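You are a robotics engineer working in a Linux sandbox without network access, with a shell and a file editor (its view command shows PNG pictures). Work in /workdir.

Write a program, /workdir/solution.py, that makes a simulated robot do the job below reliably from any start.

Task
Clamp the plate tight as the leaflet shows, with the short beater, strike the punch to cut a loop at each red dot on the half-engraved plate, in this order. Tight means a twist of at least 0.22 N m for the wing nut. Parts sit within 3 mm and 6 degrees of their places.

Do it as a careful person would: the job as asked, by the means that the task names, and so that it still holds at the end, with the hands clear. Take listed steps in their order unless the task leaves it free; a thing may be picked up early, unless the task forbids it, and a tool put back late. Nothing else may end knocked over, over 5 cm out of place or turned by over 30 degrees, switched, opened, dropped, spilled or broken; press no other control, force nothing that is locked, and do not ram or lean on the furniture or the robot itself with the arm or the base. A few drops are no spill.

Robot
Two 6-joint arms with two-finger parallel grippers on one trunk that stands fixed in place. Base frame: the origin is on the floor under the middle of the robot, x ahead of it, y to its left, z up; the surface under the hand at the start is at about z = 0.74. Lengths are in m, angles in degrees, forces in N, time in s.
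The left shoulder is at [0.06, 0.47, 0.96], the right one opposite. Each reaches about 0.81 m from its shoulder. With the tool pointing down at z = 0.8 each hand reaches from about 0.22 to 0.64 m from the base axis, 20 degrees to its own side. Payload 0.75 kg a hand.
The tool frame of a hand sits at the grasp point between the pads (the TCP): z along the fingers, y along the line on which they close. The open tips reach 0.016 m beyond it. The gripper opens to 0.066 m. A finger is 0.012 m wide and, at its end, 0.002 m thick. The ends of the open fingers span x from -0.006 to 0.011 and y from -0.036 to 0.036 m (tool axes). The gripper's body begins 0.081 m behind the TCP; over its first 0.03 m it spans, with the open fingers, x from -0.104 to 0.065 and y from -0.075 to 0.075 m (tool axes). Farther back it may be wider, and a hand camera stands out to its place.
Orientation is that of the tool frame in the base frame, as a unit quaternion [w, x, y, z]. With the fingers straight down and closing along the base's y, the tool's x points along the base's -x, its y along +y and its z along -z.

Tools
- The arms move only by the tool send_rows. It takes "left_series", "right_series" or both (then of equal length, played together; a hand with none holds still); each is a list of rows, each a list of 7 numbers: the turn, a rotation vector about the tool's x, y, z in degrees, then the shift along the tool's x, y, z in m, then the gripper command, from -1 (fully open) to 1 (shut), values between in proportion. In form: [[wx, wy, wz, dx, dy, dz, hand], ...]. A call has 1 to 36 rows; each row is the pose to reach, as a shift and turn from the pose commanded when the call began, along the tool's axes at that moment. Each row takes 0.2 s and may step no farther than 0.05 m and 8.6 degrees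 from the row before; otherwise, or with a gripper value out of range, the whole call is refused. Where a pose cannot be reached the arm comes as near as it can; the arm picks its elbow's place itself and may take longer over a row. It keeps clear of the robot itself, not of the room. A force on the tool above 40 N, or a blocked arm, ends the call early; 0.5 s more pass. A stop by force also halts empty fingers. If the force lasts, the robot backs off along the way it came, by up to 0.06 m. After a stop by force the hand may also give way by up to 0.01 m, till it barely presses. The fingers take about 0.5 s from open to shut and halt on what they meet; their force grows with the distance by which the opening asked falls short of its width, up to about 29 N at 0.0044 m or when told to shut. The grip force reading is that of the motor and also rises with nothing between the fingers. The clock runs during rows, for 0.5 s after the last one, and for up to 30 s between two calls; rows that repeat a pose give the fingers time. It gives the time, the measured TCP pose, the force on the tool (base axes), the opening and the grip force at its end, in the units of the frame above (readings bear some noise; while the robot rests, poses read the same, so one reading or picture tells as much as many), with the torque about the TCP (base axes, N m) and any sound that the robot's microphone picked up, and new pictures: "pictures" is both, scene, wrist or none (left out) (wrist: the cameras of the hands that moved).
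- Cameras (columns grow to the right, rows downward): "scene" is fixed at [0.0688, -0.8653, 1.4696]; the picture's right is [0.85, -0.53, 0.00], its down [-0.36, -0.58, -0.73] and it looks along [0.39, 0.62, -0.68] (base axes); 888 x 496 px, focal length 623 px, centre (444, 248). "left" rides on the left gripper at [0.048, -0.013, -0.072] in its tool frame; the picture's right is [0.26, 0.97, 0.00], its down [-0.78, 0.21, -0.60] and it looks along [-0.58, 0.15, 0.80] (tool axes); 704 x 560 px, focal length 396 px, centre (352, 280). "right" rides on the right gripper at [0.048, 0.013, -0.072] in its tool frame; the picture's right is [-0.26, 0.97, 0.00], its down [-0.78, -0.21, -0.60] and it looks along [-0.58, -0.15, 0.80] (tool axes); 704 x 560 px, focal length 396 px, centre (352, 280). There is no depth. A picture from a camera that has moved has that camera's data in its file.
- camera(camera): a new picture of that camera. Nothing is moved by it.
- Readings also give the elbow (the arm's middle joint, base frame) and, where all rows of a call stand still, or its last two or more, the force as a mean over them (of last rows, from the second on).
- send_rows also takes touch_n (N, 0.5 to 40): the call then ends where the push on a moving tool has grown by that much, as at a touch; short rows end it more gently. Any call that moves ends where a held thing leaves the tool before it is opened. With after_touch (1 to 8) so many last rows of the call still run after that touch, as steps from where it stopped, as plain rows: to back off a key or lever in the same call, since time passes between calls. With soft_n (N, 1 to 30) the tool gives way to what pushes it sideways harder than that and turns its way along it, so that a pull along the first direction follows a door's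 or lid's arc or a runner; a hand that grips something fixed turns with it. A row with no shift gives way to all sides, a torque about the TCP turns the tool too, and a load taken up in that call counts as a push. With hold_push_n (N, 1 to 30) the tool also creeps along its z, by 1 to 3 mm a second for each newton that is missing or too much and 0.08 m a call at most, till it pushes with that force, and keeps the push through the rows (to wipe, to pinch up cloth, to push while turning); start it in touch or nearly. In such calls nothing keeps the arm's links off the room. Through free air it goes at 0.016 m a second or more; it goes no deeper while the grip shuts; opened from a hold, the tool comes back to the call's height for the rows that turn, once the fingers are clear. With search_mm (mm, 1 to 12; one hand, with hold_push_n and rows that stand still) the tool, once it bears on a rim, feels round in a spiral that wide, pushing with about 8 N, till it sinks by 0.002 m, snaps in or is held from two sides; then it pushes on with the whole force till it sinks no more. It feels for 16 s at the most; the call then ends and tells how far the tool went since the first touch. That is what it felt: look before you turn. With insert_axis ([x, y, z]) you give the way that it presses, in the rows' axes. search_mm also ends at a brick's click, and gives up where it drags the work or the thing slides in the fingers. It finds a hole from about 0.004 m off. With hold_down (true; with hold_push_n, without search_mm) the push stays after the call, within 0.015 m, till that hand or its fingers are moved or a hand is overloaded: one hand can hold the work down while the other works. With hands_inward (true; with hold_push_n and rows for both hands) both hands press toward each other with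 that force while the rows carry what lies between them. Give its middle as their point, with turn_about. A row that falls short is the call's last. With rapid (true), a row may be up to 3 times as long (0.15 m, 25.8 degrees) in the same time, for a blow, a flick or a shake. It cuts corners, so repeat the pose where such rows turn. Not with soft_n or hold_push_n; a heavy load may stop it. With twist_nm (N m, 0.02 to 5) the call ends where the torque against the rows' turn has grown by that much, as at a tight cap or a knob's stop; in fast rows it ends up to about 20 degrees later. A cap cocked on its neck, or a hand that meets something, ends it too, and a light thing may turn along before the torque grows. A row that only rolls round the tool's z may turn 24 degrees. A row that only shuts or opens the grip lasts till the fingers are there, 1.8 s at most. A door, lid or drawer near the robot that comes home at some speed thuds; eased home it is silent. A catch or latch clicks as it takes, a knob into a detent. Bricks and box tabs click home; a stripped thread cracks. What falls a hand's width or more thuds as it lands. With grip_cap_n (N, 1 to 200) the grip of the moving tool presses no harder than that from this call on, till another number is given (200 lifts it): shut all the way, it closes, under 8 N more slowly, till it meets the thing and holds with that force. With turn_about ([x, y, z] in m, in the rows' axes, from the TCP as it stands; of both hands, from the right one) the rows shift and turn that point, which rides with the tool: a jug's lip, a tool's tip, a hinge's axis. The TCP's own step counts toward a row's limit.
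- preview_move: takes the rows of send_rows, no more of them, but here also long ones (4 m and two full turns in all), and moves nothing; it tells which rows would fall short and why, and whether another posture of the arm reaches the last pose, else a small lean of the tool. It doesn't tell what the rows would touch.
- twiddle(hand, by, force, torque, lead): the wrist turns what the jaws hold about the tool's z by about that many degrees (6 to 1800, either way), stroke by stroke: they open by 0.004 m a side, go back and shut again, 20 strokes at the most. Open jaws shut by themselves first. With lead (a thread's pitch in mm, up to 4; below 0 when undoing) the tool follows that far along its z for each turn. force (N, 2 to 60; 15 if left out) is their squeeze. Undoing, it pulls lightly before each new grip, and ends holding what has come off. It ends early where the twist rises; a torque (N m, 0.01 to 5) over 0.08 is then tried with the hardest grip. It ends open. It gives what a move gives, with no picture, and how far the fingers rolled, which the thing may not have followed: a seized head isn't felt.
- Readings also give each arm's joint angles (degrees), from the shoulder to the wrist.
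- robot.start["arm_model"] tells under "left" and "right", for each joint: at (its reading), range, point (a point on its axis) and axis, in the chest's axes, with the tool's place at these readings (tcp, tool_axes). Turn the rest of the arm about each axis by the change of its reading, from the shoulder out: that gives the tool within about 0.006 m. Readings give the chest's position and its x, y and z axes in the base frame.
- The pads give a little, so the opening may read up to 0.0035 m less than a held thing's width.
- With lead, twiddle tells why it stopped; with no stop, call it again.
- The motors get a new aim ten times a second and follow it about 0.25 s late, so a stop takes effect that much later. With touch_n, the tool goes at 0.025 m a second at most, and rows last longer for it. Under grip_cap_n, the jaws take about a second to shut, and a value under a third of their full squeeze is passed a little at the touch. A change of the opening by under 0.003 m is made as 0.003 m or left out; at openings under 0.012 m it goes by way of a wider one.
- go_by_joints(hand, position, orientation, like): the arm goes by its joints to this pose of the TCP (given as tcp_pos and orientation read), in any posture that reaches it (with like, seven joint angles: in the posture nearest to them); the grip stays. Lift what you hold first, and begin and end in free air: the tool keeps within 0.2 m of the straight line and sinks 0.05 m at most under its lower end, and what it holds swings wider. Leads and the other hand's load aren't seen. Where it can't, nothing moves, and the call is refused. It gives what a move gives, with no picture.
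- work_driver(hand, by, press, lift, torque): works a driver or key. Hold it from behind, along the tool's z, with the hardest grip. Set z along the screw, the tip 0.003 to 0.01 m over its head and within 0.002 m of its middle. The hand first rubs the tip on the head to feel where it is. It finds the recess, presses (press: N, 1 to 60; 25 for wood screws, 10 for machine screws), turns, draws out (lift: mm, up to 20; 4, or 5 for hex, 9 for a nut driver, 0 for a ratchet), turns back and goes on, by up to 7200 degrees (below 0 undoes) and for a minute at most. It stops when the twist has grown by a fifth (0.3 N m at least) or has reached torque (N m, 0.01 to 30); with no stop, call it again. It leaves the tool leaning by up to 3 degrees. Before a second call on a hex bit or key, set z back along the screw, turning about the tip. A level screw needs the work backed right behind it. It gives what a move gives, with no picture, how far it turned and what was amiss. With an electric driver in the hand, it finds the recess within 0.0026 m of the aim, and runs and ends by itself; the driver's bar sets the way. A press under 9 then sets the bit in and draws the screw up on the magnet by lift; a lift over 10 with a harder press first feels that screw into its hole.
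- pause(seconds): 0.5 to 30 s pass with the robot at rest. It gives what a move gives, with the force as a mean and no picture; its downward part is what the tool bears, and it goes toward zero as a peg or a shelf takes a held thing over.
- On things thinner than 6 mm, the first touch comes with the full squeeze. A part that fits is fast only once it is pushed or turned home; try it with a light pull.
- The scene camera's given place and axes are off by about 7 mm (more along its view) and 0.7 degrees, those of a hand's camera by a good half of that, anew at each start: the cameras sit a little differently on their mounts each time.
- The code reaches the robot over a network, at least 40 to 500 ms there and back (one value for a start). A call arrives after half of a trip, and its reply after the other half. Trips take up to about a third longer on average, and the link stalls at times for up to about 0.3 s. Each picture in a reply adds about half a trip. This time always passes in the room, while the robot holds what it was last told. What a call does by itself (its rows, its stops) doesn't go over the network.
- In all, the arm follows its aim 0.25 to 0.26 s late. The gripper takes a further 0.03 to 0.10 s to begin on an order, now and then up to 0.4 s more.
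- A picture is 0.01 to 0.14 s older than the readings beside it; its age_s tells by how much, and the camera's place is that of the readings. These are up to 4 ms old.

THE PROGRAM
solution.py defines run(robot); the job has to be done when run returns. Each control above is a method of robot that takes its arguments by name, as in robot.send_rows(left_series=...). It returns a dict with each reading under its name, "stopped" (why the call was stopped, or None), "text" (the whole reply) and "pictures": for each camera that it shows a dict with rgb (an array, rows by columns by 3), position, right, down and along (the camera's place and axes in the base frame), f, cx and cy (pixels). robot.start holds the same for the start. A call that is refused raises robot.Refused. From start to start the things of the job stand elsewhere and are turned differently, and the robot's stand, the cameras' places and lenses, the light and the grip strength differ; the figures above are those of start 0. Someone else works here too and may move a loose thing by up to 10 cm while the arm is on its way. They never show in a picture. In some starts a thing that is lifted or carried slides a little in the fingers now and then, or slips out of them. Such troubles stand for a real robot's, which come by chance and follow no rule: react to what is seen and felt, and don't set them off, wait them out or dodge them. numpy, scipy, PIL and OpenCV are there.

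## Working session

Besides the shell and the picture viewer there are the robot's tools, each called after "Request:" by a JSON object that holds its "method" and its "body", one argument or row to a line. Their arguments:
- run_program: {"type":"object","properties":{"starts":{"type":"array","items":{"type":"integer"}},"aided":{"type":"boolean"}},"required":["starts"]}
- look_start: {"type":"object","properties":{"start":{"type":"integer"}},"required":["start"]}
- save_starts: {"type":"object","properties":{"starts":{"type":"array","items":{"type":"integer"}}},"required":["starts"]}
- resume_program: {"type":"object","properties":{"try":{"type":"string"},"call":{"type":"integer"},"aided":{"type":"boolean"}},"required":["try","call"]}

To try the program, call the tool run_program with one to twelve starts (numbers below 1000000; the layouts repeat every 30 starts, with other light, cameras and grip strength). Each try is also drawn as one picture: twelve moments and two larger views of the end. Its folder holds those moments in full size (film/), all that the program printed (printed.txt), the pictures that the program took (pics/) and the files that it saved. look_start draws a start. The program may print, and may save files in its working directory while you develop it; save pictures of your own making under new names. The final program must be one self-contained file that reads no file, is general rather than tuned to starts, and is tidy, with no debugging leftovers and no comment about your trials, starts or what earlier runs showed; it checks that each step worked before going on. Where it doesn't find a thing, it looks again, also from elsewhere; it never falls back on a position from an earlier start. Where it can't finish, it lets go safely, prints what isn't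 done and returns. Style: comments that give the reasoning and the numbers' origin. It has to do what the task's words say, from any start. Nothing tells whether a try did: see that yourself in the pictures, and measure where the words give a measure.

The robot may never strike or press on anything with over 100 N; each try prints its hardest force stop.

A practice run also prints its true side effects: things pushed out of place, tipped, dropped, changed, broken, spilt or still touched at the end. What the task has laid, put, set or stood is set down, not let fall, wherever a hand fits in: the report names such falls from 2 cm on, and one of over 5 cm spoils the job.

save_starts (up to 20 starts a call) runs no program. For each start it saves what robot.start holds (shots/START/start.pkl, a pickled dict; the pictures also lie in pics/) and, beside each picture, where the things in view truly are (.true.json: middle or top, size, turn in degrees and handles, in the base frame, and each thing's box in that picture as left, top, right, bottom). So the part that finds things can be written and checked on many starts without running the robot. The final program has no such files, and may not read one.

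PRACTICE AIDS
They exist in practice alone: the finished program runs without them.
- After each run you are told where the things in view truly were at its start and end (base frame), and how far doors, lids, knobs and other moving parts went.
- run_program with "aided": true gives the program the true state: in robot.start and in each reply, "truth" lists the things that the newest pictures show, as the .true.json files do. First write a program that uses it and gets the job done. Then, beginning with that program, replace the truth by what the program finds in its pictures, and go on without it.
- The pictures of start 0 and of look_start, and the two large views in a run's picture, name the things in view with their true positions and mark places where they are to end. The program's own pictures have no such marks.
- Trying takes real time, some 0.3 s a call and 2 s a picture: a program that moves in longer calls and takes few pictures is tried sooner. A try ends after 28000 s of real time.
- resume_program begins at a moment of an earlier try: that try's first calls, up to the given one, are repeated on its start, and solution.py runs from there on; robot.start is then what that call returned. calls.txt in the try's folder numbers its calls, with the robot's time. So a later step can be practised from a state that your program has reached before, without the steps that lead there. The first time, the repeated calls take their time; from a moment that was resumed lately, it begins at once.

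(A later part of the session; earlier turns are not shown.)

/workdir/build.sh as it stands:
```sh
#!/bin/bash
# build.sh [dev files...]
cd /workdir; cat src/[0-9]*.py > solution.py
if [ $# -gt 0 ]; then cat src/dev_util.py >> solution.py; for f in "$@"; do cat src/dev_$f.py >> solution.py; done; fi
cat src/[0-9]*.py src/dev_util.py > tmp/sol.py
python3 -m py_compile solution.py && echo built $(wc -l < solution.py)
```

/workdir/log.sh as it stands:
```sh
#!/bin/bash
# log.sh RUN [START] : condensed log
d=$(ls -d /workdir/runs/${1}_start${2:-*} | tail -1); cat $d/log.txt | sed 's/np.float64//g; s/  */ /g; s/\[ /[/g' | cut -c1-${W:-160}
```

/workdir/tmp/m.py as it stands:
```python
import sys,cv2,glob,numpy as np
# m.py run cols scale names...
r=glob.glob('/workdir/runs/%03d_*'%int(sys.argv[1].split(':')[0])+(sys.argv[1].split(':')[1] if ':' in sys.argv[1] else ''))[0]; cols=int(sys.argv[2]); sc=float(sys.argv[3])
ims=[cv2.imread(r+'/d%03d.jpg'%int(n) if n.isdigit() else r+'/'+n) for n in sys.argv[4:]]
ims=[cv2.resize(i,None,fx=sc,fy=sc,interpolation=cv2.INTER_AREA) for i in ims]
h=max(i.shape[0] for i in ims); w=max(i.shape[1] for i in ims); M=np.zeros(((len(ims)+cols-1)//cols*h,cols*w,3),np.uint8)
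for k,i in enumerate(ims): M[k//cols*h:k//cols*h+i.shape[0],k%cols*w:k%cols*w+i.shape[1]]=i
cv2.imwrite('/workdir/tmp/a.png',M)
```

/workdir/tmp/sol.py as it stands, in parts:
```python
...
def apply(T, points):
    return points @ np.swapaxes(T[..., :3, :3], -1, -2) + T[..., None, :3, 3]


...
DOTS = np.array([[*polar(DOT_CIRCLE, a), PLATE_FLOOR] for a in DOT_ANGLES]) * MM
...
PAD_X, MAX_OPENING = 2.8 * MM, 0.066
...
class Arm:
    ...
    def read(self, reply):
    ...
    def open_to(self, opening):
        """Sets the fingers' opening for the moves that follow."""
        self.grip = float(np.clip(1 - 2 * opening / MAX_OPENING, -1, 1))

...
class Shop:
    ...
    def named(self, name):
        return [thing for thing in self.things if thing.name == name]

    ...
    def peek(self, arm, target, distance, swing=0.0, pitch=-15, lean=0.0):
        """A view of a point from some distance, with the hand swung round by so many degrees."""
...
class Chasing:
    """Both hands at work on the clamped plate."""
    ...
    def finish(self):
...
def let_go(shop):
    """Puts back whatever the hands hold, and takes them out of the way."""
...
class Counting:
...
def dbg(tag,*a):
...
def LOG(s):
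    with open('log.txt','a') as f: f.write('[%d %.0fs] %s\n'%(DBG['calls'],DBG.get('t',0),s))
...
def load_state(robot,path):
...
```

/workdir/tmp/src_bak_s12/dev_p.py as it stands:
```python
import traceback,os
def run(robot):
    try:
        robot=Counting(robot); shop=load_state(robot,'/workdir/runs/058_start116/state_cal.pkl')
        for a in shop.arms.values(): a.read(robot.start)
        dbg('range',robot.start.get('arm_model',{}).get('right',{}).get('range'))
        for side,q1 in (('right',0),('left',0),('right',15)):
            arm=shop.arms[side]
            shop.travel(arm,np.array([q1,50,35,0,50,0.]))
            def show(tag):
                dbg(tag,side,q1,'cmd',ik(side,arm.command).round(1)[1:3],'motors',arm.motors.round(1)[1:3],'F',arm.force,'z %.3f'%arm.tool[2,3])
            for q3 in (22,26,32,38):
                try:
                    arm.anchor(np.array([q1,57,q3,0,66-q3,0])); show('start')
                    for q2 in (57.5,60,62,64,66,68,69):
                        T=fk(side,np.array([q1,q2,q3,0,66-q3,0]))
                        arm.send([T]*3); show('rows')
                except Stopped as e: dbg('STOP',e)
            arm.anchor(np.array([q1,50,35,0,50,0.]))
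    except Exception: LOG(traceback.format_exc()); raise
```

View /workdir/tmp/a.png

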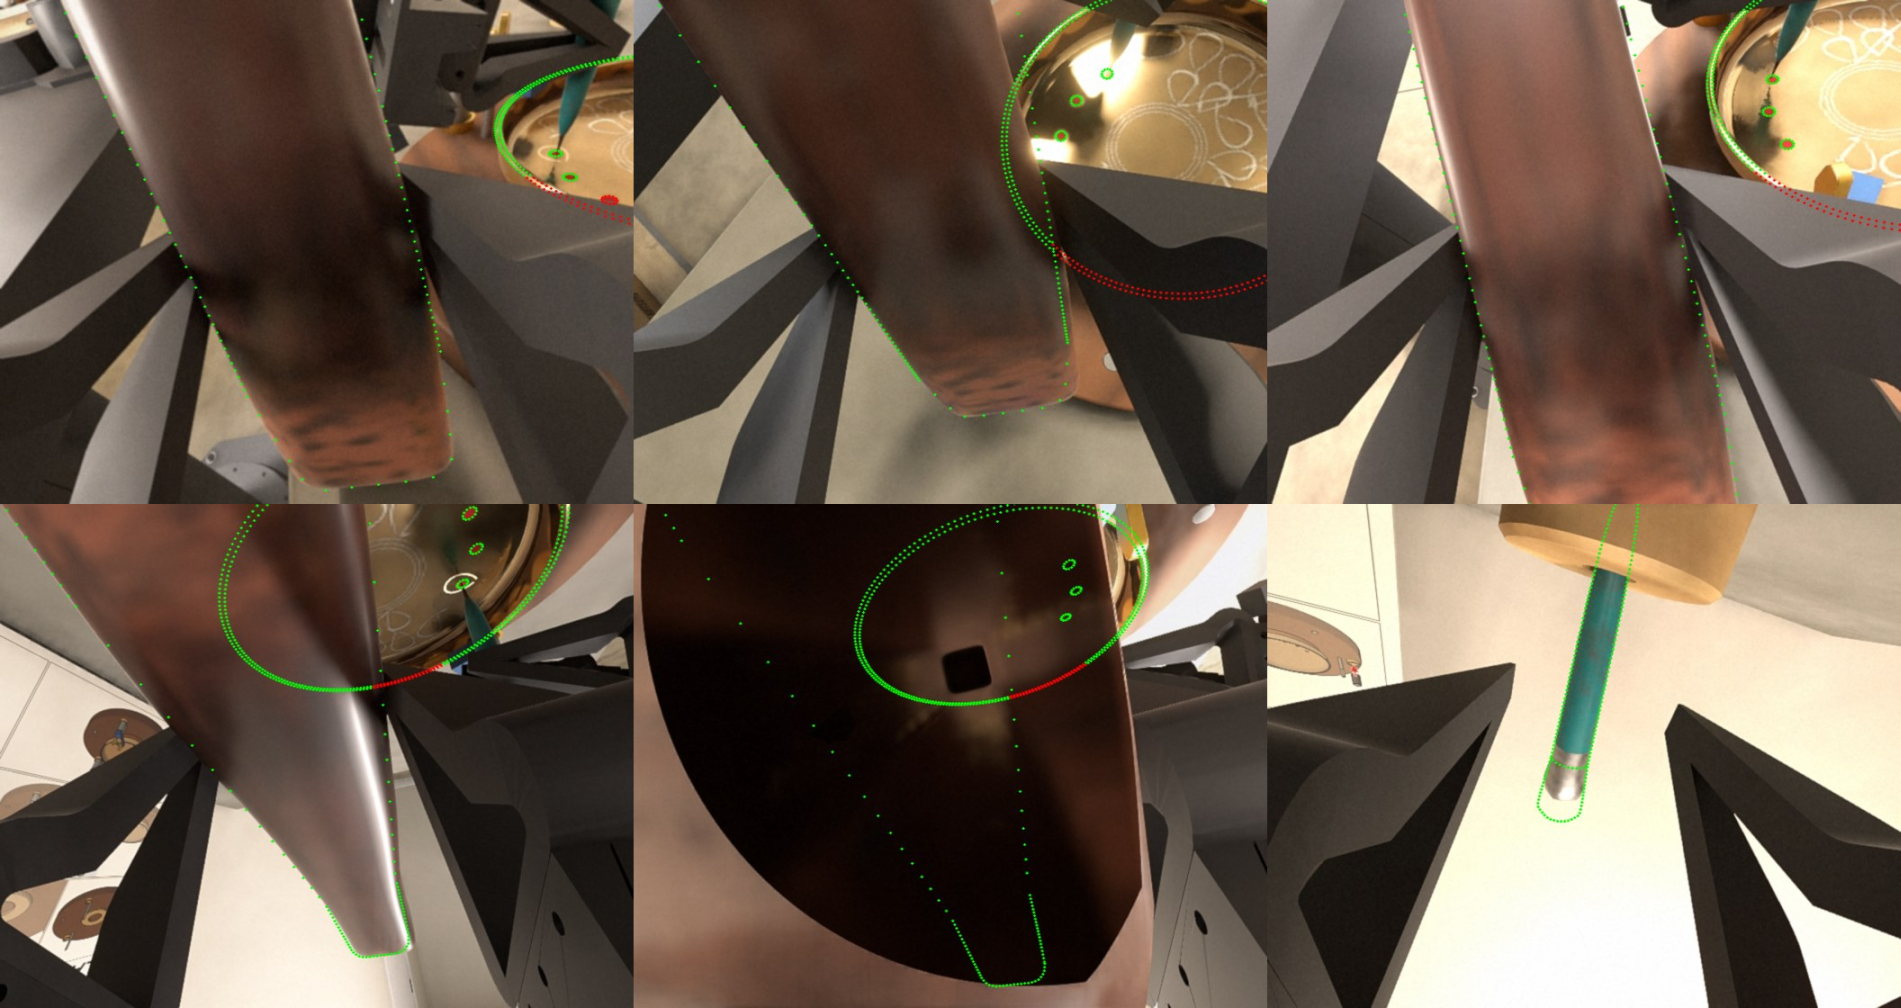

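```bash
cd /workdir; W=200 ./log.sh 071 136 | sed -n '/STATE tight/,$p' | grep -vE 'line_up|descend|anchor|lower' | head -64; cat runs/071_start136/printed.txt; sed -n '1405,1418p' runs/071_start136/calls.txt | cut -c1-400
```

```text
[1361 2565s] STATE tight at call 1361
[1364 2574s] stand stand m0.98/114 [-0.91 -0.33 0.94] #138
[1366 2582s] take punch m0.85/206 [0.9 -1.4 -0.3] #139
[1371 2592s] at [-0.23 -0.26 -0.03] [0.94 -0.66 -2.08] 11.029184
[1372 2594s] width 0.0091
[1373 2596s] lifted punch 8.667 8.131 [3.1 -0.56] [9.5 0.6 -8.3]
[1377 2613s] take beater m0.91/131 [-2. 0.7 -0.9] #140
[1383 2622s] at [0.41 0.25 -0.17] [-2.28 1.64 -0.59] 5.353987
[1384 2624s] width 0.0458
[1385 2626s] lifted beater 8.131 6.934 [3.27 0.59] [-0.4 -0.1 -11.1]
[1385 2626s] aside 0.4201 [19.58 22.21 119.18 79.48 61.4 44.17] 4.418
[1387 2633s] punch m0.81/116 [-2.62 0.91 0.85 0.76 0.66 0.06] #141
[1394 2642s] watch m0.78/90 m0.80/121 [-0.5 -3.28 -1.1 ] [1.53 0.09 0.86 -0.34 0.15 0.27] #142
[1394 2642s] tip m0.64/36 0 [-1.07 4.12 0. ] 1.103 [1.41 0.83 -2.89] [-4.3 7.5 6.2] [0. 0. 0.] [-44.3 28. 80.9] y-94.0 t3 #143
[1402 2653s] watch m0.79/90 m0.72/117 [-0.54 -3.33 -0.99] [1.43 0.09 0.85 -0.34 0.16 0.29] #144
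[1402 2653s] tip m0.58/36 0 [2.19 -0.31 0. ] 1.491 [1.75 -0.89 0.13] [-3.2 5.6 5. ] [2.48 -3.29 -2.89] [-42.3 24. 80.9] y-94.0 t2 #145
[1411 2665s] watch m0.74/91 m0.76/119 [-0.61 -3.23 -1.04] [1.59 0.1 0.93 -0.33 0.25 0.29] #146
[1411 2665s] tip m0.65/34 0 [0.36 1.36 0. ] 1.186 [0.31 1.13 -0.13] [-0.3 1.3 5.8] [2.04 -3.87 -2.76] [-44.3 25. 80.9] y-94.0 t3 #147
[1416 2678s] watch m0.78/82 m0.77/108 [-0.24 -3.61 -1.13] [3.32 0.28 0.34 -0.34 -5.04 0.75] #148
[1416 2678s] blow 0 0.058 0.3333 0.1111 [-43.3 25. 80.9] y-94.0 t3 [1.9 1.3 25.9] y-91.0 t0
[1418 2681s] punch m0.84/116 [-2.8 0.94 0.95 0.8 0.77 0.05] #149
[1424 2689s] watch m0.78/83 m0.79/111 [-0.61 -3.25 -1.07] [3.2 0.28 0.3 -0.33 -5.06 0.8 ] #150
[1424 2689s] tip m0.65/37 0 [1.51 0.02 0. ] 0.561 [1.33 -0.39 0.1 ] [-4.8 5.9 5.2] [1.99 -4.1 -2.89] [-42.3 23. 80.9] y-94.0 t3 #151
[1431 2698s] watch m0.76/86 m0.78/115 [-0.39 -3.3 -1.13] [1.09 0.18 -0.35 -0.26 -3.41 -0.01] #152
[1431 2698s] tip m0.59/37 0 [-1.02 -0.08 -0. ] 0.4764 [-0.54 0.77 -0.06] [-2.2 4.7 6.7] [1.81 -4.51 -2.78] [-44.3 24. 80.9] y-94.0 t4 #153
[1436 2711s] watch m0.85/81 m0.77/110 [-0.66 -3.59 -1.25] [2.75 0.42 -1.14 -0.27 -8.75 0.33] #154
[1436 2711s] blow 0 0.068 0.3333 0.3333 [-44.3 23. 80.9] y-94.0 t4 [1.9 1.3 25.9] y-91.0 t0
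[1438 2714s] punch m0.83/116 [-2.87 1.13 0.88 0.94 0.71 0.06] #155
[1446 2725s] watch m0.81/81 m0.78/117 [-0.46 -3.1 -1.07] [3.01 0.43 -0.98 -0.29 -8.89 0.46] #156
[1446 2725s] tip m0.60/35 0 [0.07 1.58 0. ] 1.35 [0.24 0.93 -0.02] [0.7 0.1 5.5] [2.29 -3.67 -2.85] [-44.3 25. 80.9] y-94.0 t3 #157
[1458 2740s] watch m0.82/85 m0.72/117 [-0.49 -3.2 -1.02] [1.71 0.51 -1.11 -0.19 -6.89 -0.52] #158
[1458 2740s] tip m0.60/35 0 [0.3 -1.5 -0. ] 0.4414 [0.41 -0.99 -0.11] [-2.2 3. 5.6] [2.46 -4.32 -2.87] [-42.3 22. 80.9] y-94.0 t4 #159
[1468 2754s] watch m0.81/85 m0.79/122 [-0.56 -3.19 -1.18] [1.81 0.46 -1.18 -0.2 -6.92 -0.49] #160
[1468 2754s] tip m0.63/30 0 [0.58 2.05 0. ] 1.513 [0.7 1.26 0.04] [-1. 2.6 5.2] [2.57 -3.81 -2.98] [-43.3 24. 80.9] y-94.0 t3 #161
[1478 2767s] watch m0.78/85 m0.77/123 [-0.39 -3.17 -1.12] [1.7 0.42 -1.28 -0.21 -6.96 -0.46] #162
[1478 2767s] tip m0.56/32 0 [-0.03 -0.56 -0. ] 2.013 [0.03 -0.37 0.1 ] [0.3 1.7 5.5] [2.69 -4.6 -2.94] [-44.3 24. 80.9] y-95.0 t2 #163
[1483 2780s] watch m0.78/81 m0.79/107 [-0.36 -3.26 -1.04] [2.14 0.59 -2.66 -0.08 -11.89 -0.58] #164
[1483 2780s] blow 0 0.078 0.1111 0.3333 [-44.3 24. 80.9] y-95.0 t2 [1.9 1.3 25.9] y-91.0 t0
[1485 2783s] punch m0.88/115 [-3.03 1.12 1.01 0.95 0.78 0.05] #165
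[1490 2790s] watch m0.79/81 m0.75/111 [-0.28 -3.34 -1.08] [1.88 0.53 -2.91 -0.1 -11.93 -0.55] #166
[1490 2790s] tip m0.53/38 0 [0.44 -2.96 -0. ] 1.399 [0.64 -1.77 -0.31] [-5.5 7.8 5.6] [2.75 -4.41 -2.85] [-42.3 23. 80.9] y-94.0 t4 #167
[1499 2801s] watch m0.79/80 m0.75/118 [-0.71 -3.27 -1. ] [1.74 0.52 -2.97 -0.11 -11.9 -0.54] #168
[1499 2801s] tip m0.62/34 0 [0.48 2.23 0. ] 0.8971 [0.64 1.4 -0.18] [-3. 2.7 4.7] [2.95 -3.23 -3.16] [-41.3 26. 80.9] y-95.0 t5 #169
[1507 2811s] watch m0.79/81 m0.75/114 [-0.43 -3.09 -1.04] [1.73 0.49 -3.02 -0.12 -11.9 -0.52] #170
[1507 2811s] tip m0.56/36 0 [1.13 -2.63 0. ] 0.6891 [0.79 -2.36 0.17] [-5.9 8.9 6.7] [3.11 -4.06 -3.34] [-41.2 21. 80.9] y-95.0 t5 #171
[1515 2822s] watch m0.81/80 m0.73/119 [-0.59 -3.29 -1.03] [1.68 0.55 -2.91 -0.1 -11.78 -0.56] #172
[1515 2822s] tip m0.55/33 0 [1.19 1.03 0. ] 0.9066 [1.56 0.49 0.12] [-1.3 3.1 2.6] [2.77 -3.78 -3.17] [-40.3 24. 80.9] y-95.0 t5 #173
[1520 2835s] watch m0.78/77 m0.78/107 [-0.52 -3.34 -1.1 ] [2.33 0.83 -4.4 -0.08 -16.6 -0.9 ] #174
[1520 2835s] blow 0 0.078 0.1111 0.1111 [-39.3 24. 80.9] y-95.0 t6 [1.9 1.3 25.9] y-91.0 t0
[1521 2837s] GIVE UP the blows cut no loop
[1521 2837s] STATE last at call 1521
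[1523 2844s] held beater m0.78/78 #175
[1526 2848s] down -2.895
[1532 2863s] stand stand m0.65/103 [-0.74 0.33 -0.25] #176
[1534 2868s] punch over stand punch m0.87/113 #177
[1541 2879s] in stand [2.22 -0.43 3.34] [-8. -0.6 4.2]
[1547 2887s] punch back punch m0.71/136 #178
trouble: the anvil is not where it was
giving up: the blows cut no loop
not done: cut the loops and put the tools back
1405 2656.9 s send_rows
1406 2658.2 s send_rows
1407 2659.4 s send_rows
1408 2660.5 s send_rows
1409 2662.6 s send_rows
1410 2663.9 s send_rows
1411 2665.0 s send_rows
1412 2669.3 s send_rows
1413 2671.5 s send_rows
1414 2673.2 s send_rows
1415 2677.1 s send_rows
1416 2678.0 s send_rows
1417 2680.2 s send_rows
1418 2681.1 s send_rows
```

```bash
cd /workdir; W=200 ./log.sh 071 136 | sed -n '/STATE p11/,/STATE tight/p' | grep -vE 'line_up|descend|anchor|lower' | cut -c1-150 | tail -60
```

```text
[1217 2315s] glance nut m0.73/70 [-0.32 -1.09 -0.67] lag -1 [109.9 3.1 65.9] y82.0 t0 [109.9 4.1 45.9] y2.0 t0 #122
[1217 2315s] strap strap m1.00/104 2.5 0.7262
[1222 2322s] grip WING 45 w 3.8 G 32 Mz 0.22 miss [0.3 -0.5 -0.6] dq [-0.09 0.14 -0.01 0.31 0.08 0.01]
[1229 2335s] stroke 1974 False [-0.05 -0.02 -0.05 0.05 0.02 0.05]
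[1232 2342s] glance nut m0.97/86 [0.8 1.14 -0.16] lag 1 [109.9 3.1 65.9] y-7.0 t0 [109.9 4.1 45.9] y2.0 t0 #123
[1232 2342s] strap strap m0.98/55 2.845 0.6419
[1233 2345s] hover tips 45 w 58.1 G 0 Mz 0.13 miss [1.4 -0.6 9.4] dq [-0.13 0.05 0.74 0.29 -0.25 -0.97]
[1234 2346s] glance nut m0.88/120 [-0.5 -0.06 -0.77] lag -0 [109.9 3.1 65.9] y-7.0 t0 [109.9 4.1 45.9] y2.0 t0 #124
[1234 2346s] strap strap m0.99/91 2.436 0.6196
[1238 2352s] grip tips 45 w 40.6 G 32 Mz 0.23 miss [-0. -1.3 -1.2] dq [-0.02 -0.13 0.17 0.16 -0.01 -0.22]
[1245 2364s] stroke 2063 False [0. 0. -0.08 0. -0.01 0.08]
[1246 2370s] hover WING 45 w 57.7 G 0 Mz 0.20 miss [1.6 0.2 12.8] dq [-0.04 0.04 0.08 -0.12 0.13 -0.14]
[1247 2370s] glance nut m0.77/71 [-0.32 -1. -0.27] lag -1 [109.9 3.1 64.9] y-97.0 t0 [109.9 4.1 45.9] y2.0 t0 #125
[1247 2370s] strap strap m1.00/103 2.57 0.7211
[1250 2375s] grip WING 45 w 3.8 G 33 Mz 0.16 miss [-0.3 -1. -3.9] dq [-0.12 -0.02 0.96 0.61 -0.64 -0.6 ]
[1257 2388s] stroke 2154 False [-0.03 -0.09 -0.03 0.1 0.07 0.07] [3.8 3.8 3.8 3.8 3.8 3.8 3.8]
[1258 2393s] hover tips 45 w 58.1 G 0 Mz 0.11 miss [0.1 -0.3 11.1] dq [0. -0.44 1.3 0.07 -0.38 -0.89]
[1259 2394s] glance nut m0.93/120 [0.44 0.69 -0.91] lag 2 [109.9 3.1 64.9] y173.0 t0 [109.9 4.1 45.9] y2.0 t0 #126
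[1259 2394s] strap strap m0.98/91 2.294 0.5914
[1263 2400s] grip tips 45 w 40.6 G 32 Mz -0.17 miss [0.1 1.9 0.2] dq [0.14 0.13 -1.51 -0.19 0.98 0.46]
[1272 2415s] stroke 2229 True [0.04 0.11 0.22 0.3 0.08 -0.1 -0.2 ] [40.6 40.6 40.6 40.6 40.6 40.3 39.2 36.4]
[1273 2417s] hover tips -14 w 57.7 G 0 Mz 0.03 miss [0.1 0.5 10. ] dq [-0.12 -0.11 0.99 0.26 -0.94 -0.2 ]
[1274 2418s] glance nut m0.83/111 [1.02 0.78 -0.68] lag 27 [109.9 3.1 64.9] y125.0 t0 [108.9 3.1 45.9] y2.0 t0 #127
[1274 2418s] strap strap m0.84/43 2.52 0.5053
[1279 2429s] grip tips 13 w 39.9 G 32 Mz -0.15 miss [-0.1 0.8 -1.4] dq [-0.04 -0.01 -0.29 0.43 0.16 -0.58]
[1286 2440s] stroke 2249 True [0.24 0.25 0.23 0.01 -0.14] [39.9 40.6 40.6 40.6 39.5 37.8]
[1287 2444s] hover WING 40 w 58.4 G 0 Mz 0.08 miss [-0.2 -2.3 7.5] dq [-0.17 0.06 0.83 -0.13 0.13 -0.34]
[1288 2445s] glance nut m0.85/89 [-1.07 -0.91 -1.03] lag 41 [109.9 3.1 64.9] y119.0 t0 [108.9 3.1 45.9] y2.0 t0 #128
[1288 2445s] strap strap m0.98/83 3.308 0.9436
[1289 2448s] hover tips 7 w 58.4 G 0 Mz 0.11 miss [0.7 1.3 12.5] dq [0.04 -0.13 0.71 0.62 -0.75 -0.95]
[1290 2449s] glance nut m0.83/108 [0.9 1.41 -1.12] lag 1 [109.9 3.1 64.9] y119.0 t0 [108.9 3.1 45.9] y2.0 t0 #129
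[1290 2449s] strap strap m1.00/52 3.018 0.4822
[1297 2459s] grip tips 8 w 39.9 G 32 Mz -0.03 miss [0.3 0. -1.2] dq [-0.07 -0.01 0.2 0.87 -0.4 -0.48]
[1301 2465s] stroke 2229 False [0.18 0.41] [39.9 40.6 40.6]
[1304 2471s] glance nut m0.90/92 [-0.56 -0.73 -0.32] lag 18 [109.9 3.1 64.9] y116.0 t0 [108.9 3.1 45.9] y3.0 t0 #130
[1304 2471s] strap strap m0.98/55 3.666 0.6356
[1307 2483s] glance nut m0.94/71 [0.02 -0.48 -0.03] lag 1 [-52.8 96. 65.9] y-48.0 t0 [-51.8 96. 45.9] y-58.0 t0 #131
[1307 2483s] strap strap m1.00/58 2.649 0.3594
[1308 2485s] hover tips 90 w 57.7 G 0 Mz -0.02 miss [2.1 -2.3 13.6] dq [-0.03 0.16 -0.25 0.07 0.06 0.35]
[1309 2486s] glance nut m0.96/81 [0.06 0.59 -0.26] lag -0 [-52.8 96. 65.9] y-48.0 t0 [-51.8 96. 45.9] y-58.0 t0 #132
[1309 2486s] strap strap m1.00/67 2.433 0.3675
[1313 2492s] grip tips 90 w 40.6 G 32 Mz -0.03 miss [-0.8 -0.8 1.6] dq [-0.06 0.14 0.99 0. -0.48 -0.4 ]
[1320 2502s] stroke 2138 False [0.01 -0. -0.02 0.03 0.02 0.02]
[1321 2504s] hover tips 105 w 57.7 G 0 Mz -0.01 miss [0.3 -0.5 0.2] dq [-0.04 0.66 0.36 0.19 -0.24 0.47]
[1322 2505s] glance nut m0.92/85 [-0.17 0.2 -0.65] lag -0 [-52.8 96. 64.9] y132.0 t0 [-51.8 96. 45.9] y-58.0 t0 #133
[1322 2505s] strap strap m1.00/61 2.271 0.351
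[1323 2507s] grip tips 105 w 39.2 G 20 Mz 0.01 miss [0. -0.7 0.5] dq [-0.04 0.69 0.26 0.12 -0.06 0.09]
[1335 2520s] stroke 2252 False [-0. 0.06 0.08 0.11 0.22 0.18 0.25 0.29 0.29 0.36] [39.2 39.2 39.2 39.2 39.2 39.2 39.2 39.2 39.2 39.5 39.5]
[1338 2527s] glance nut m0.95/66 [-0.16 -0.4 0.34] lag -1 [-52.8 96. 64.9] y17.0 t0 [-51.8 96. 45.9] y-59.0 t0 #134
[1338 2527s] strap strap m1.00/76 0.7857 0.2854
[1341 2537s] glance nut m0.94/67 [0.53 -0.41 0.39] lag 1 [-51.5 -92. 64.9] y-140.0 t0 [-51.5 -91. 45.9] y62.0 t0 #135
[1341 2537s] strap strap m0.91/77 1.818 0.2871
[1342 2540s] hover tips 105 w 57.7 G 0 Mz 0.00 miss [1.3 0.9 12.2] dq [0.04 -0.14 0.62 -0.15 -0.46 -0.14]
[1343 2541s] glance nut m0.73/82 [-0.28 0.08 -0.65] lag 0 [-51.5 -92. 64.9] y-140.0 t0 [-51.5 -91. 45.9] y62.0 t0 #136
[1343 2541s] strap strap m0.89/83 2.21 0.3101
[1347 2547s] grip tips 105 w 38.1 G 16 Mz 0.00 miss [1.4 -0.3 0.2] dq [-0.11 -0.03 -0.28 -0.01 -0.11 -0.12]
[1358 2559s] stroke 2245 False [0.01 0.05 -0.03 0.04 0.17 0.17 0.33 0.34 0.41] [38.1 38.1 38.1 38.1 38.1 38.1 38.1 38.1 38.1 38.5]
[1361 2565s] glance nut m0.89/61 [0.56 -0.09 -0.25] lag -2 [-51.5 -92. 64.9] y99.0 t0 [-51.5 -91. 45.9] y60.0 t0 #137
[1361 2565s] strap strap m0.97/76 0.1597 0.2708
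[1361 2565s] STATE tight at call 1361
```

```bash
cd /workdir; for s in 136 123; do W=200 ./log.sh 071 $s | grep STATE | head -5; done; cat src/dev_p.py; cat src/80_screw.py
```

```text
[47 103s] STATE cal at call 47
[65 165s] STATE fetched at call 65
[120 306s] STATE p0 at call 120
[145 352s] STATE p1 at call 145
[172 403s] STATE p2 at call 172
[80 223s] STATE cal at call 80
[136 401s] STATE fetched at call 136
[179 496s] STATE p0 at call 179
[205 558s] STATE p1 at call 205
[308 752s] STATE p2 at call 308

import traceback,os
def run(robot):
    try:
        robot=Counting(robot)
        k='133' if abs(robot.start['time_s']-102)<2.5 else '146'
        shop=load_state(robot,'/workdir/runs/067_start%s/state_cal.pkl'%k)
        for a in shop.arms.values(): a.read(robot.start)
        thing=max(shop.named('nut'),key=lambda t:t.middle[0]); arm=shop.arms['right']
        for veer in ((45,45,20) if k=='133' else (0,-20,0)):
            terrain=shop.terrain(thing); fingers=finger_points(0)
            corners=apply(thing.pose,NUT.corners); top=corners[:,2].max(); crest=corners[corners[:,2]>top-3*MM].mean(0)
            out=heading(crest-SHOULDER['right']); way=-.03*turn(2,out+veer)[:3,0]
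            sw,p,ro=np.array(list(itertools.product(range(-30,31,5),range(20,66,3),(0,15,30,45,-15,-30)))).T
            T=shift(crest)@turn(2,out+sw)@shift(6*MM,0,0)@pointing(0,p)@turn(2,ro)@shift(-FINGER_END)
            alone=Terrain([(NUT,thing.pose)],0); T=shift(0,0,-alone.gap(alone.tight,T,fingers))@T
            c=np.max([pose_costs('right',shift(s*way-3*MM*EZ)@T,terrain,(0,),0,.02) for s in (0,.5,1)],0)+p/60+abs(ro)/45
            i=c.argmin(); dbg('plan',c[i],sw[i],p[i],ro[i],thing.middle*1e3,way*1e3,(pos(T[i]@shift(FINGER_END))[2]-TABLE)*1e3)
            if not np.isfinite(c[i]): break
            tool=approach(shop,arm,thing,T[i],0)
            arm.descend(arm.line_up(tool, 7 * MM, tolerance=1.5 * MM),6*MM)
            dbg("hooked", (pos(arm.tool) - pos(tool)) * 1e3, arm.force, arm.look(),tru(shop,arm,'nut',thing.middle))
            pressed = fk(arm.side, arm.aim)
            for s in (1/3,2/3,1):
                arm.ease(arm.line(fk(arm.side,arm.aim), shift(s*way) @ pressed, 0.01), 0.005)
                dbg("raked", (pos(arm.tool) - pos(tool)) * 1e3, arm.force, arm.look(),tru(shop,arm,'nut',thing.middle))
            arm.rise(.04); thing.pose=shift(way/2)@thing.pose; shop.find_again(thing)
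            dbg('least',thing.middle*1e3,start_station(shop,thing,shop.terrain(thing)).least)
    except Exception: LOG(traceback.format_exc()); raise


# ----------------------------------------------------------------------------------------------
# Turning the wing nuts. An upright hand takes a nut by the tips of its wings and rolls it half a
# turn at a time. Over the far stud the hand has to slant, and a slanted hand can swing only a
# quarter turn round the stud; so there it takes the nut by its tips and by one wing in turn.
# ----------------------------------------------------------------------------------------------

RUN_DOWN = 2150                                 # degrees from where a nut hangs to where it meets the strap
# N m over the reading of a free-running nut. That reading is good to 0.05 N m, so the nut gets 0.22 with room to spare.
TIGHT = 0.35
# The tips span 40.6 mm. Asking 5 mm less gives the full squeeze; but should they slip, the fingers
# do not close past the wings, which would wedge the nut loose again.
ON_TIPS, CLEAR_OF_NUT, HOVER = 35.5 * MM, 58 * MM, 14 * MM
ROLL = np.array([0, 0, 0, 0, 0, 1.0])
STRAP_END = Kind("strap", STRAP, 0, 18, [(pinch((-28, 0, 8), 0, p, 11), steep(p)) for p in PITCHES], HALF_TURN)


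def skew_of(shop, place):
    return wrap(heading((inv(shop.block @ place.pose) @ place.thing.pose)[:3, 0]), 180)


def straighten(shop, place):
    """Turns a strap back that has swung round its stud: the fingers shut on one of its ends,
    square to how it should lie, and give it time to follow if the nut bears on it."""
    strap, kind = place.thing, STRAP_END

    def back():
        return about(pos(strap.pose), turn(2, -np.clip(skew_of(shop, place), -10, 10)))

    square = back()
    station = Station(kind, square @ strap.pose, shop.terrain(strap), (kind.width, kind.wide))
    move = Move(kind, station, station)
    dbg("straighten", move.side, move.cost, skew_of(shop, place) + STRAP_SKEW, angle_between((move.start @ move.grip)[:3, 2], -EZ))
    arm = shop.arms[move.side]
    tool = approach(shop, arm, strap, inv(square) @ move.start @ move.grip, kind.wide) if np.isfinite(move.cost) else None
    if tool is not None:
        arm.descend(arm.line_up(back() @ tool, 7 * MM))
        arm.set_grip(0)
        dbg("squeeze", arm.opening, skew_of(shop, place) + STRAP_SKEW, tru(shop, arm, 'strap', strap.middle))
        arm.send([arm.command] * 30)
        dbg("squeezed", arm.opening, arm.look(), tru(shop, arm, 'strap', strap.middle))
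        arm.set_grip(kind.wide)
        arm.rise(0.04)


class Winding:
    """Works one nut. The hand's `angle` round the stud is zero when it points away from its shoulder."""

    def __init__(self, shop, nut, under):
        """`under`: the place of the strap that the nut bears on."""
        self.shop, self.nut, self.under, self.by_wing = shop, nut, under, False
        self.stud, self.wings = pos(nut.pose)[:2], heading(nut.pose[:3, 0])
        self.turned, self.gap = 0.0, np.inf     # degrees gone, and the height over the strap as last seen
        self.idle = []                          # angles and twists read while the nut ran free
        self.wanted, self.fixes = TIGHT - 0.05, 0
        side = nearest_side(nut.middle)
        self.arm, self.outward = shop.arms[side], heading(nut.middle - SHOULDER[side])
        # The least slant that keeps elbow and wrist well bent. `share` of a stroke is made by swinging
        # round the stud and the rest by rolling, which tips the fingers but needs no reach.
        for self.span, self.share, self.slant in itertools.chain(
                itertools.product([180], [0], range(0, 13, 2)),
                itertools.product([90], (1, 0.9, 0.8, 0.7, 0.6), range(20, 54, 2))):
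            q = ik(side, self.pose(np.array([0, self.span / 2])))
            if q[:, 2].min() > 34 and q[:, 4].min() > 19:
                dbg("winding", side, self.span, self.share, self.slant)
                return
        raise Failed("no hand reaches a nut to turn it")

    @property
    def foot(self):
        return self.shop.block[2, 3] + np.interp(self.turned, [0, RUN_DOWN], [NUT_LOOSE, STRAP_TOP]) * MM

    @property
    def angle(self):
        return wrap(heading(self.arm.tool[:3, 1]) - 90 - self.outward)

    def pose(self, angle):
        """The tool's pose in the grip. A wing is taken in its middle, clear of hub and stud."""
        out, up, depth = np.array((13, 20, 11) if self.by_wing else (0, 21.5, 5) if self.share else (0, 19, 8)) * MM
        rest = np.radians((1 - self.share) * angle)
        roll = np.degrees(np.arctan2(np.sin(rest), np.cos(rest) * np.cos(np.radians(self.slant))))
        return (shift(*self.stud, self.foot + up) @ shift(*-polar(out, self.outward + angle), 0)
                @ pointing(self.outward + self.share * angle, self.slant) @ turn(2, -roll) @ shift(0, 0, -depth))

    def arc(self, first, last, up=0.0):
        """Postures from one angle to another, both included."""
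        angles = np.linspace(first, last, 2 + int(abs(first - last) * self.share / 7.6))
        return [posture(self.arm.side, shift(up * EZ) @ self.pose(angle), self.arm.q) for angle in angles]

    def roll(self, degrees):
        self.arm.ease([self.arm.aim - ROLL * degrees], 0.055)

    def miss(self, angle):
        """How far the pads are from where they should be."""
        return pos((self.arm.tool - self.pose(angle)) @ shift(0.01 * EZ))

    def glance(self):
        """Sees where the nut is for this arm and how its wings stand; tells whether it is seen."""
        nut, view, fits = self.nut, self.arm.look(), []
        guess = shift(*self.stud, self.foot) @ turn(2, self.wings)
        for lag in (0, 25, -25, 50, 75, 100, -50):
            fits.append(fit_shape([view], NUT, guess @ turn(2, lag), freedom([2.5] * 3, [1, 1, 15]),
                                  (22, 14, 8, 5, 3, 3), self.shop.solids(nut.middle, nut)))
            if fits[-1].match > 0.7:
                break
        fit = max(fits, key=lambda fit: fit.match)
        lag = wrap(heading(fit.pose[:3, 0]) - self.wings - 40, 180) + 40
        dbg("glance", nut, view, fit, (pos(fit.pose) - pos(guess)) * 1e3, "lag %.0f" % lag, tru(self.shop, self.arm, 'nut', nut.middle), tru(self.shop, self.arm, 'strap', nut.middle))
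        if fit.match > 0.45:
            self.stud, self.wings = pos(fit.pose)[:2], self.wings + lag
            self.turned = self.turned and max(self.turned - lag, 0)
            self.gap = fit.pose[2, 3] - self.shop.block[2, 3] - STRAP_TOP * MM
            nut.pose = shift(*pos(nut.pose)[:2], self.foot) @ turn(2, self.wings)
            strap = self.under.thing
            below = fit_shape([view], STRAP, shift(*self.stud - pos(strap.pose)[:2], 0) @ strap.pose,
                              freedom([1.5] * 3, [0.5, 0.5, 6]), (18, 11, 7, 4, 3, 3), self.shop.solids(nut.middle, strap))
            dbg("strap", strap, below, wrap(heading((inv(self.shop.block @ self.under.pose) @ below.pose)[:3, 0]), 180) + STRAP_SKEW, np.degrees(np.sqrt(inv(below.information)[5, 5])) if below.match else 0)
            if below.match > 0.5:
                strap.pose = strap.pose @ turn(2, heading((inv(strap.pose) @ below.pose)[:3, 0]))
        return fit.match > 0.45

    def sight(self):
        """Comes to the nut from anywhere."""
        shop, arm, terrain = self.shop, self.arm, self.shop.terrain()
        arm.open_to(MAX_OPENING)
        for angle in (20, -25, 45):
            shop.travel(arm, lookout(shop, arm, self.nut, self.pose(angle), terrain), terrain)
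            if self.glance():
                return
        raise Moved(self.nut)

    def choose(self):
        """Picks the grip that suits the wings; gives the angle at which the stroke begins."""
        wings = self.wings - self.outward
        # For the last strokes the tips are taken askew, so that the squeeze helps the turn.
        lead = 15 * (self.turned > RUN_DOWN - self.span)
        if not self.share:
            return wrap(wings - 110, 180) + 20 + lead
        start = wrap(wings - 8, 90) + 8
        self.by_wing = abs(wrap(wings - start, 180)) < 1
        return min(start + lead * (not self.by_wing), 45)

    def state(self, angle):
        a = self.arm; M = np.array(a.reply[a.side + '_ft_torque'])
        return '%s %.0f w %.1f G %.0f Mz %.2f miss %s dq %s' % ('WING' if self.by_wing else 'tips', angle, a.opening * 1e3, a.reply[a.side + '_grasp_force'], M[2], (self.miss(angle) * 1e3).round(1), a.q - a.aim)

    def take(self):
        """Swings back and takes the nut; gives the angle there, or None if that went amiss."""
        arm, start = self.arm, self.choose()
        arm.open_to(CLEAR_OF_NUT)
        if self.share or abs(self.miss(self.angle)).max() > 4 * MM:
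            # Coming down to the hover leaves the shoulder's friction taken up for the last bit.
            arm.follow(self.arc(self.angle, start, HOVER + 8 * MM) + [arm.dipped(self.arc(start, start)[0], -HOVER)], 0.03)
        else:
            self.roll(start - self.angle)
        dbg("hover", self.state(start))
        if not self.glance():
            return self.sight()
        start = self.choose()
        if abs(start - self.angle) > 30:
            return None
        if abs(self.miss(start)).max() > 2.5 * MM:
            arm.descend(arm.line_up(self.pose(start), HOVER - 2 * MM, 0.01 * EZ, 1.5 * MM), speed=0.006)
        elif abs(start - self.angle) > 3:
            self.roll(start - self.angle)
        if abs(self.miss(start)).max() > 4 * MM:
            dbg("MISS", self.state(start))
            return None
        arm.set_grip(0 if self.by_wing else ON_TIPS)
        dbg("grip", self.state(start))
        least, most = (1.5, 8) if self.by_wing else (33, 44)
        if least * MM < arm.opening < most * MM:
            return start
        return arm.set_grip(CLEAR_OF_NUT)

    def twist(self, angle):
        """The twist on the nut: the reading, less what the joints' friction gave at this angle before."""
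        reading = self.arm.reply[self.arm.side + "_ft_torque"][2]
        angles, readings = np.array(self.idle or [(0, reading)]).T
        weights = np.exp(-0.5 * ((angles - angle) / 8) ** 2) + 1e-3
        if self.turned < RUN_DOWN - self.span - 50 and reading < TIGHT:
            self.idle.append((angle, reading))
        return reading - np.average(readings, weights=weights)

    def stroke(self):
        """Turns the nut as far as the hand goes, or till it resists. Gives the twist that it bore
        if it was TIGHT or the grip gave way, and else zero."""
        arm, start = self.arm, self.take()
        if start is None:
            return 0.0
        last = -self.span / 2
        angle, up, twists, openings, gave = start, 0.0, [0.0], [arm.opening], False
        try:
            while angle > last and max(twists) < TIGHT and not gave:
                # Till it has caught the thread, the nut is kept down so that it stays on its stud.
                loose, late = self.turned < 200, self.turned + start - angle > RUN_DOWN - 30
                # Once it bears, the twist grows by 0.01 N m a degree, and the strap creeps as long as that lasts.
                step = (8 if max(twists) > TIGHT / 2 else 15) if late else 16 if loose or self.share else 31
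                step = min(step, angle - last)
                if self.share:
                    # A hand that sagged as it swings would come to bear on the strap.
                    up = -3 * MM if loose else np.clip(up - 0.6 * self.miss(angle)[2], -2 * MM, 6 * MM)
                    arm.ease(self.arc(angle, angle - step, up)[1:], 0.02)
                else:
                    self.roll(-step)
                angle -= step
                twists.append(self.twist(angle))
                openings.append(arm.opening)
                gave = (arm.opening > min(openings) + 1.5 * MM if self.by_wing else arm.opening < max(openings) - 1.5 * MM)
                if self.miss(angle)[2] * (1 if loose else -1) > 5.5 * MM:
                    break
        except Lost:
            gave = True
        self.wings, self.turned = self.wings - start + self.angle, self.turned + start - self.angle
        if max(twists) > TIGHT / 2:
            arm.relax()
        with contextlib.suppress(Lost):
            arm.set_grip(CLEAR_OF_NUT)
        dbg("stroke", int(self.turned), gave, np.array(twists[1:]), *([(np.array(openings) * 1e3).round(1)] if self.turned > RUN_DOWN else []))
        return max(twists) if gave or max(twists) >= TIGHT else 0.0

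    def mind_strap(self, skew, play):
        """Straightens the strap if it lies more than `play` degrees off that skew; tells whether it had to."""
        if abs(skew_of(self.shop, self.under) + STRAP_SKEW - skew) < play + 0.3 * self.fixes:
            return False
        self.fixes += 1
        self.arm.rise(0.03)
        straighten(self.shop, self.under)
        self.sight()
        return True

    def wind(self, tight):
        """Runs the nut down till it is just short of the strap, or tightens it."""
        self.sight()
        for _ in range(60):
            if not tight and self.turned > RUN_DOWN - 200:
                return self.arm.rise(0.03)
            try:
                self.mind_strap(STRAP_SKEW, 2.3 if tight and self.turned < RUN_DOWN - 50 else 10)
                twist = self.stroke()
                if twist > self.wanted:
                    self.arm.rise(0.03)
                    self.sight()
                    # Seen from close by, a nut looks up to 2.5 mm higher than it is.
                    if self.turned > RUN_DOWN - 300 and self.gap < 4 * MM and not self.mind_strap(0, 4.5):
                        return
                elif twist:
                    # A grip that gives way early is tried anew; weak fingers may get no further than this.
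                    self.wanted = max(self.wanted - 0.025, 0.22)
            except (Lost, Stopped) as trouble:
                if isinstance(trouble, Moved) and trouble.thing is self.nut:
                    raise
                self.arm.open_to(CLEAR_OF_NUT)
                get_clear(self.shop, trouble)
                self.sight()
        raise Failed("a nut does not get tight")


def tighten_clamp(shop, places):
    """All nuts are run down before any is tightened, so that the plate is not tipped."""
    straps, nuts = ([place for place in places if place.name == name] for name in ("strap", "nut"))
    windings = {place: Winding(shop, place.thing, under) for place, under in zip(nuts, straps)}
    steps = [(place, False) for place in nuts[::-1]] + [(place, True) for place in nuts]
    for attempt in range(len(steps) + 3):
        place, tight = steps[0]
        try:
            windings[place].wind(tight)
            steps.pop(0)
        except Moved as trouble:                # it has come off its stud
            recover(shop, place.thing, trouble)
            place.thing.placed = False
            fit_part(shop, place)
            windings[place] = Winding(shop, place.thing, windings[place].under)
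        if not steps:
            return
    raise Failed("a nut keeps coming off its stud")
```

```bash
cd /workdir; cp -r src tmp/src_bak_s13; cat > src/dev_p.py <<'E'

import traceback,os
def run(robot):
    try:
        robot=Counting(robot)
        k='136' if abs(robot.start['time_s']-403)<5 else '123'
        shop=load_state(robot,'/workdir/runs/071_start%s/state_p2.pkl'%k)
        for a in shop.arms.values(): a.read(robot.start)
        c=Chasing(shop); c.uncut=[0,1]
        try: c.finish()
        except Failed as t: dbg('FAILED',t); let_go(shop)
        L=shop.arms['left']; L.open_to(MAX_OPENING); dbg('end',*shop.peek(L,apply(shop.named('plate')[0].pose,DOTS)[1],.2))
    except Exception: LOG(traceback.format_exc()); raise
E
./build.sh p
```

```text
built 3048
```

Request:
{"method": "resume_program", "body": {
  "try": "071_start136",
  "call": 172,
  "aided": true
}}

```text
start 136: the program ran to its end; ended at 673 s after 137 calls; force stops 0; side effects: none; picture: runs/072_start136/film.png
truly, at the start (base frame, m): round anvil middle [0.371, 0.39, 0.749], turned 174.0 degrees; leather ring middle [0.623, 0.205, 0.749], turned -98.0 degrees; half-engraved plate middle [0.411, 0.251, 0.754], turned -94.0 degrees; heel post middle [0.403, -0.368, 0.76], turned -153.0 degrees; clamp strap middle [0.328, -0.203, 0.746], turned 63.0 degrees; heel post middle [0.544, -0.303, 0.76], turned -145.0 degrees; clamp strap middle [0.68, -0.453, 0.746], turned 30.0 degrees; heel post middle [0.491, -0.26, 0.76], turned 122.0 degrees; clamp strap middle [0.558, -0.244, 0.746], turned 16.0 degrees; wing nut middle [0.409, -0.273, 0.747], turned -95.0 degrees; wing nut middle [0.345, -0.314, 0.747], turned 66.0 degrees; wing nut middle [0.649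, -0.228, 0.747], turned -144.0 degrees; short beater middle [0.456, -0.495, 0.762], turned -38.0 degrees
truly, at the end (base frame, m): half-engraved plate middle [0.505, -0.061, 0.796], turned -91.0 degrees; heel post middle [0.403, -0.368, 0.76], turned -153.0 degrees; clamp strap middle [0.328, -0.203, 0.746], turned 63.0 degrees; heel post middle [0.544, -0.303, 0.76], turned -145.0 degrees; clamp strap middle [0.68, -0.453, 0.746], turned 30.0 degrees; heel post middle [0.491, -0.26, 0.76], turned 122.0 degrees; clamp strap middle [0.525, -0.366, 0.746], turned 30.0 degrees; wing nut middle [0.409, -0.273, 0.747], turned -95.0 degrees; wing nut middle [0.345, -0.314, 0.747], turned 66.0 degrees; wing nut middle [0.649, -0.228, 0.747], turned -144.0 degrees; short beater middle [0.438, -0.481, 0.762], turned -41.0 degrees; leaflet middle [0.827, -0.011, 0.873], turned -88.0 degrees; teal punch middle [0.616, 0.347, 0.805], turned -120.0 degrees; punch stand middle [0.612, 0.351, 0.761], turned -114.0 degrees
```

```bash
cd /workdir; W=200 ./log.sh 072 136 | grep -vE 'line_up|descend|anchor|lower' | head -64
```

```text
[174 409s] stand stand m0.98/112 [-0.53 -0.58 0.91] #18
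[176 416s] take punch m0.86/199 [1.2 -2.5 -1. ] #19
[182 428s] at [0.27 -0.33 0.27] [-0.28 -0.69 -0.42] 10.120333
[183 430s] width 0.0088
[184 432s] lifted punch 8.612 8.078 [2.94 -0.38] [9.2 0.4 -7.1]
[188 448s] take beater m0.89/138 [-2. 0.8 -0.7] #20
[192 456s] at [-0.37 -0.12 -0.54] [-1.47 0.81 -0.44] 5.585134
[193 458s] width 0.0462
[194 459s] lifted beater 8.041 6.854 [2.89 0.82] [2.5 -0.1 -9.4]
[194 459s] aside 0.3481 [34.78 18.53 135.28 119.55 53.92 24.23] 5.112
[196 468s] punch m0.81/114 [-1.54 0.63 0.02 0.25 0.68 -0.42] #21
[201 475s] watch m0.89/89 m0.74/72 [-1.48 -1.79 -0.48] [-1.07 -0.05 0.2 -0. 0.13 1. ] #22
[201 475s] tip m0.69/36 0 [-2.79 2.76 0. ] 0.2426 [0.58 -0.74 -2.8 ] [-1.7 4. 4.1] [0. 0. 0.] [-46.3 28. 80.9] y-96.0 t3 #23
[210 486s] watch m0.88/88 m0.72/69 [-1.55 -1.83 -0.5 ] [-1.12 -0.08 0.12 -0.01 0.1 1.01] #24
[210 486s] tip m0.68/34 0 [0.92 -0.39 0. ] 0.8448 [0.82 -0.44 -0.05] [-1.7 2.6 6.1] [3.37 -3.5 -2.8 ] [-43.3 24. 80.9] y-95.0 t2 #25
[215 500s] watch m0.87/86 m0.70/61 [-1.75 -1.93 -0.56] [-1.48 0.32 0.49 0.12 -2.02 0.94] #26
[215 500s] blow 0 0.058 0 1.444 [-42.3 24. 80.9] y-95.0 t2 [1.9 1.3 25.9] y-91.0 t0
[217 504s] punch m0.78/114 [-1.64 0.53 0.04 0.14 0.78 -0.38] #27
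[223 512s] watch m0.87/84 m0.73/67 [-1.68 -1.64 -0.4 ] [-0.94 0.34 0.68 0.09 -2.03 0.93] #28
[223 512s] tip m0.66/35 0 [-0.71 -0.12 -0. ] 1.494 [-0.06 -0.02 -0.13] [-1.6 2.4 5.2] [3.26 -3.54 -2.86] [-45.3 25. 80.9] y-96.0 t1 #29
[228 525s] watch m0.81/83 m0.72/61 [-1.59 -1.55 -0.56] [-2.91 0.1 -0.23 -0.03 -4.15 0.95] #30
[228 525s] blow 0 0.068 0 2.111 [-44.3 25. 80.9] y-96.0 t2 [1.9 1.3 25.9] y-91.0 t0
[230 528s] punch m0.77/114 [-1.74 0.55 -0.03 0.15 0.87 -0.37] #31
[237 538s] watch m0.80/84 m0.65/65 [-1.57 -1.69 -0.32] [-2.91 0.05 -0.33 -0.03 -4.19 0.97] #32
[237 538s] tip m0.62/34 0 [1.67 0.3 0. ] 0.4914 [1.86 0.15 -0.29] [-4.4 7.3 5.3] [3.91 -3.44 -2.99] [-41.3 25. 80.9] y-96.0 t4 #33
[244 547s] watch m0.81/83 m0.74/68 [-1.49 -1.75 -0.38] [-2.91 0.06 -0.34 -0.04 -4.19 0.95] #34
[244 547s] tip m0.56/34 0 [0.99 1.57 0. ] 0.6567 [1.01 1.08 0.03] [-3.9 6.5 7.3] [4.1 -3.6 -3.28] [-42.3 26. 80.9] y-96.0 t3 #35
[252 557s] watch m0.76/84 m0.63/67 [-1.78 -1.73 -0.4 ] [-2.83 0.08 -0.27 -0.01 -4.08 0.92] #36
[252 557s] tip m0.58/33 0 [2.11 -0.22 0. ] 0.3876 [2.04 -0.54 -0.04] [-3.5 6.7 5.6] [4.13 -4.08 -3.25] [-40.3 24. 80.9] y-95.0 t4 #37
[261 569s] watch m0.78/83 m0.66/68 [-1.4 -1.94 -0.42] [-3.14 0.05 -0.41 0.01 -4.1 0.94] #38
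[261 569s] tip m0.58/33 0 [0.84 0.8 0. ] 0.2735 [0.65 0.66 0.07] [-0.9 1.9 4.9] [4.05 -4.39 -3.29] [-42.3 25. 80.9] y-96.0 t3 #39
[266 583s] watch m0.76/80 m0.75/63 [-1.39 -1.39 -0.43] [-5.06 0.93 -1.18 0.22 -6.84 -0.19] #40
[266 583s] blow 0 0.078 0 2.778 [-41.3 25. 80.9] y-96.0 t4 [1.9 1.3 25.9] y-91.0 t0
[268 586s] punch m0.81/114 [-1.66 0.69 -0.2 0.22 0.78 -0.34] #41
[274 594s] watch m0.74/80 m0.76/66 [-1.37 -1.85 -0.37] [-4.83 0.94 -1.1 0.19 -7.16 -0.04] #42
[274 594s] tip m0.50/32 0 [0.6 -0.46 0. ] 0.8035 [0.71 -0.67 -0.22] [-3.8 5.5 4.9] [3.86 -4.53 -3.23] [-42.3 23. 80.9] y-96.0 t4 #43
[279 608s] watch m0.75/76 m0.70/57 [-1.52 -1.84 -0.41] [-5.72 1.53 -2.69 0.46 -10.87 -1.02] #44
[279 608s] blow 0 0.078 0 1.667 [-41.3 22. 80.9] y-95.0 t4 [1.9 1.3 25.9] y-91.0 t0
[280 610s] FAILED the blows cut no loop
[282 617s] held beater m0.70/77 #45
[286 622s] down -2.467
[292 638s] stand stand m0.65/101 [-3.7 0.43 -0.2 ] #46
[294 642s] punch over stand punch m0.86/112 #47
[300 652s] in stand [-0.76 -1.24 3.21] [-8.7 0.4 4.2]
[306 660s] punch back punch m0.87/131 #48
[309 672s] end #49
```

```bash
cd /workdir; python3 tmp/m.py 72:136 2 1 49 44 43 41
```

```text
(no output)
```

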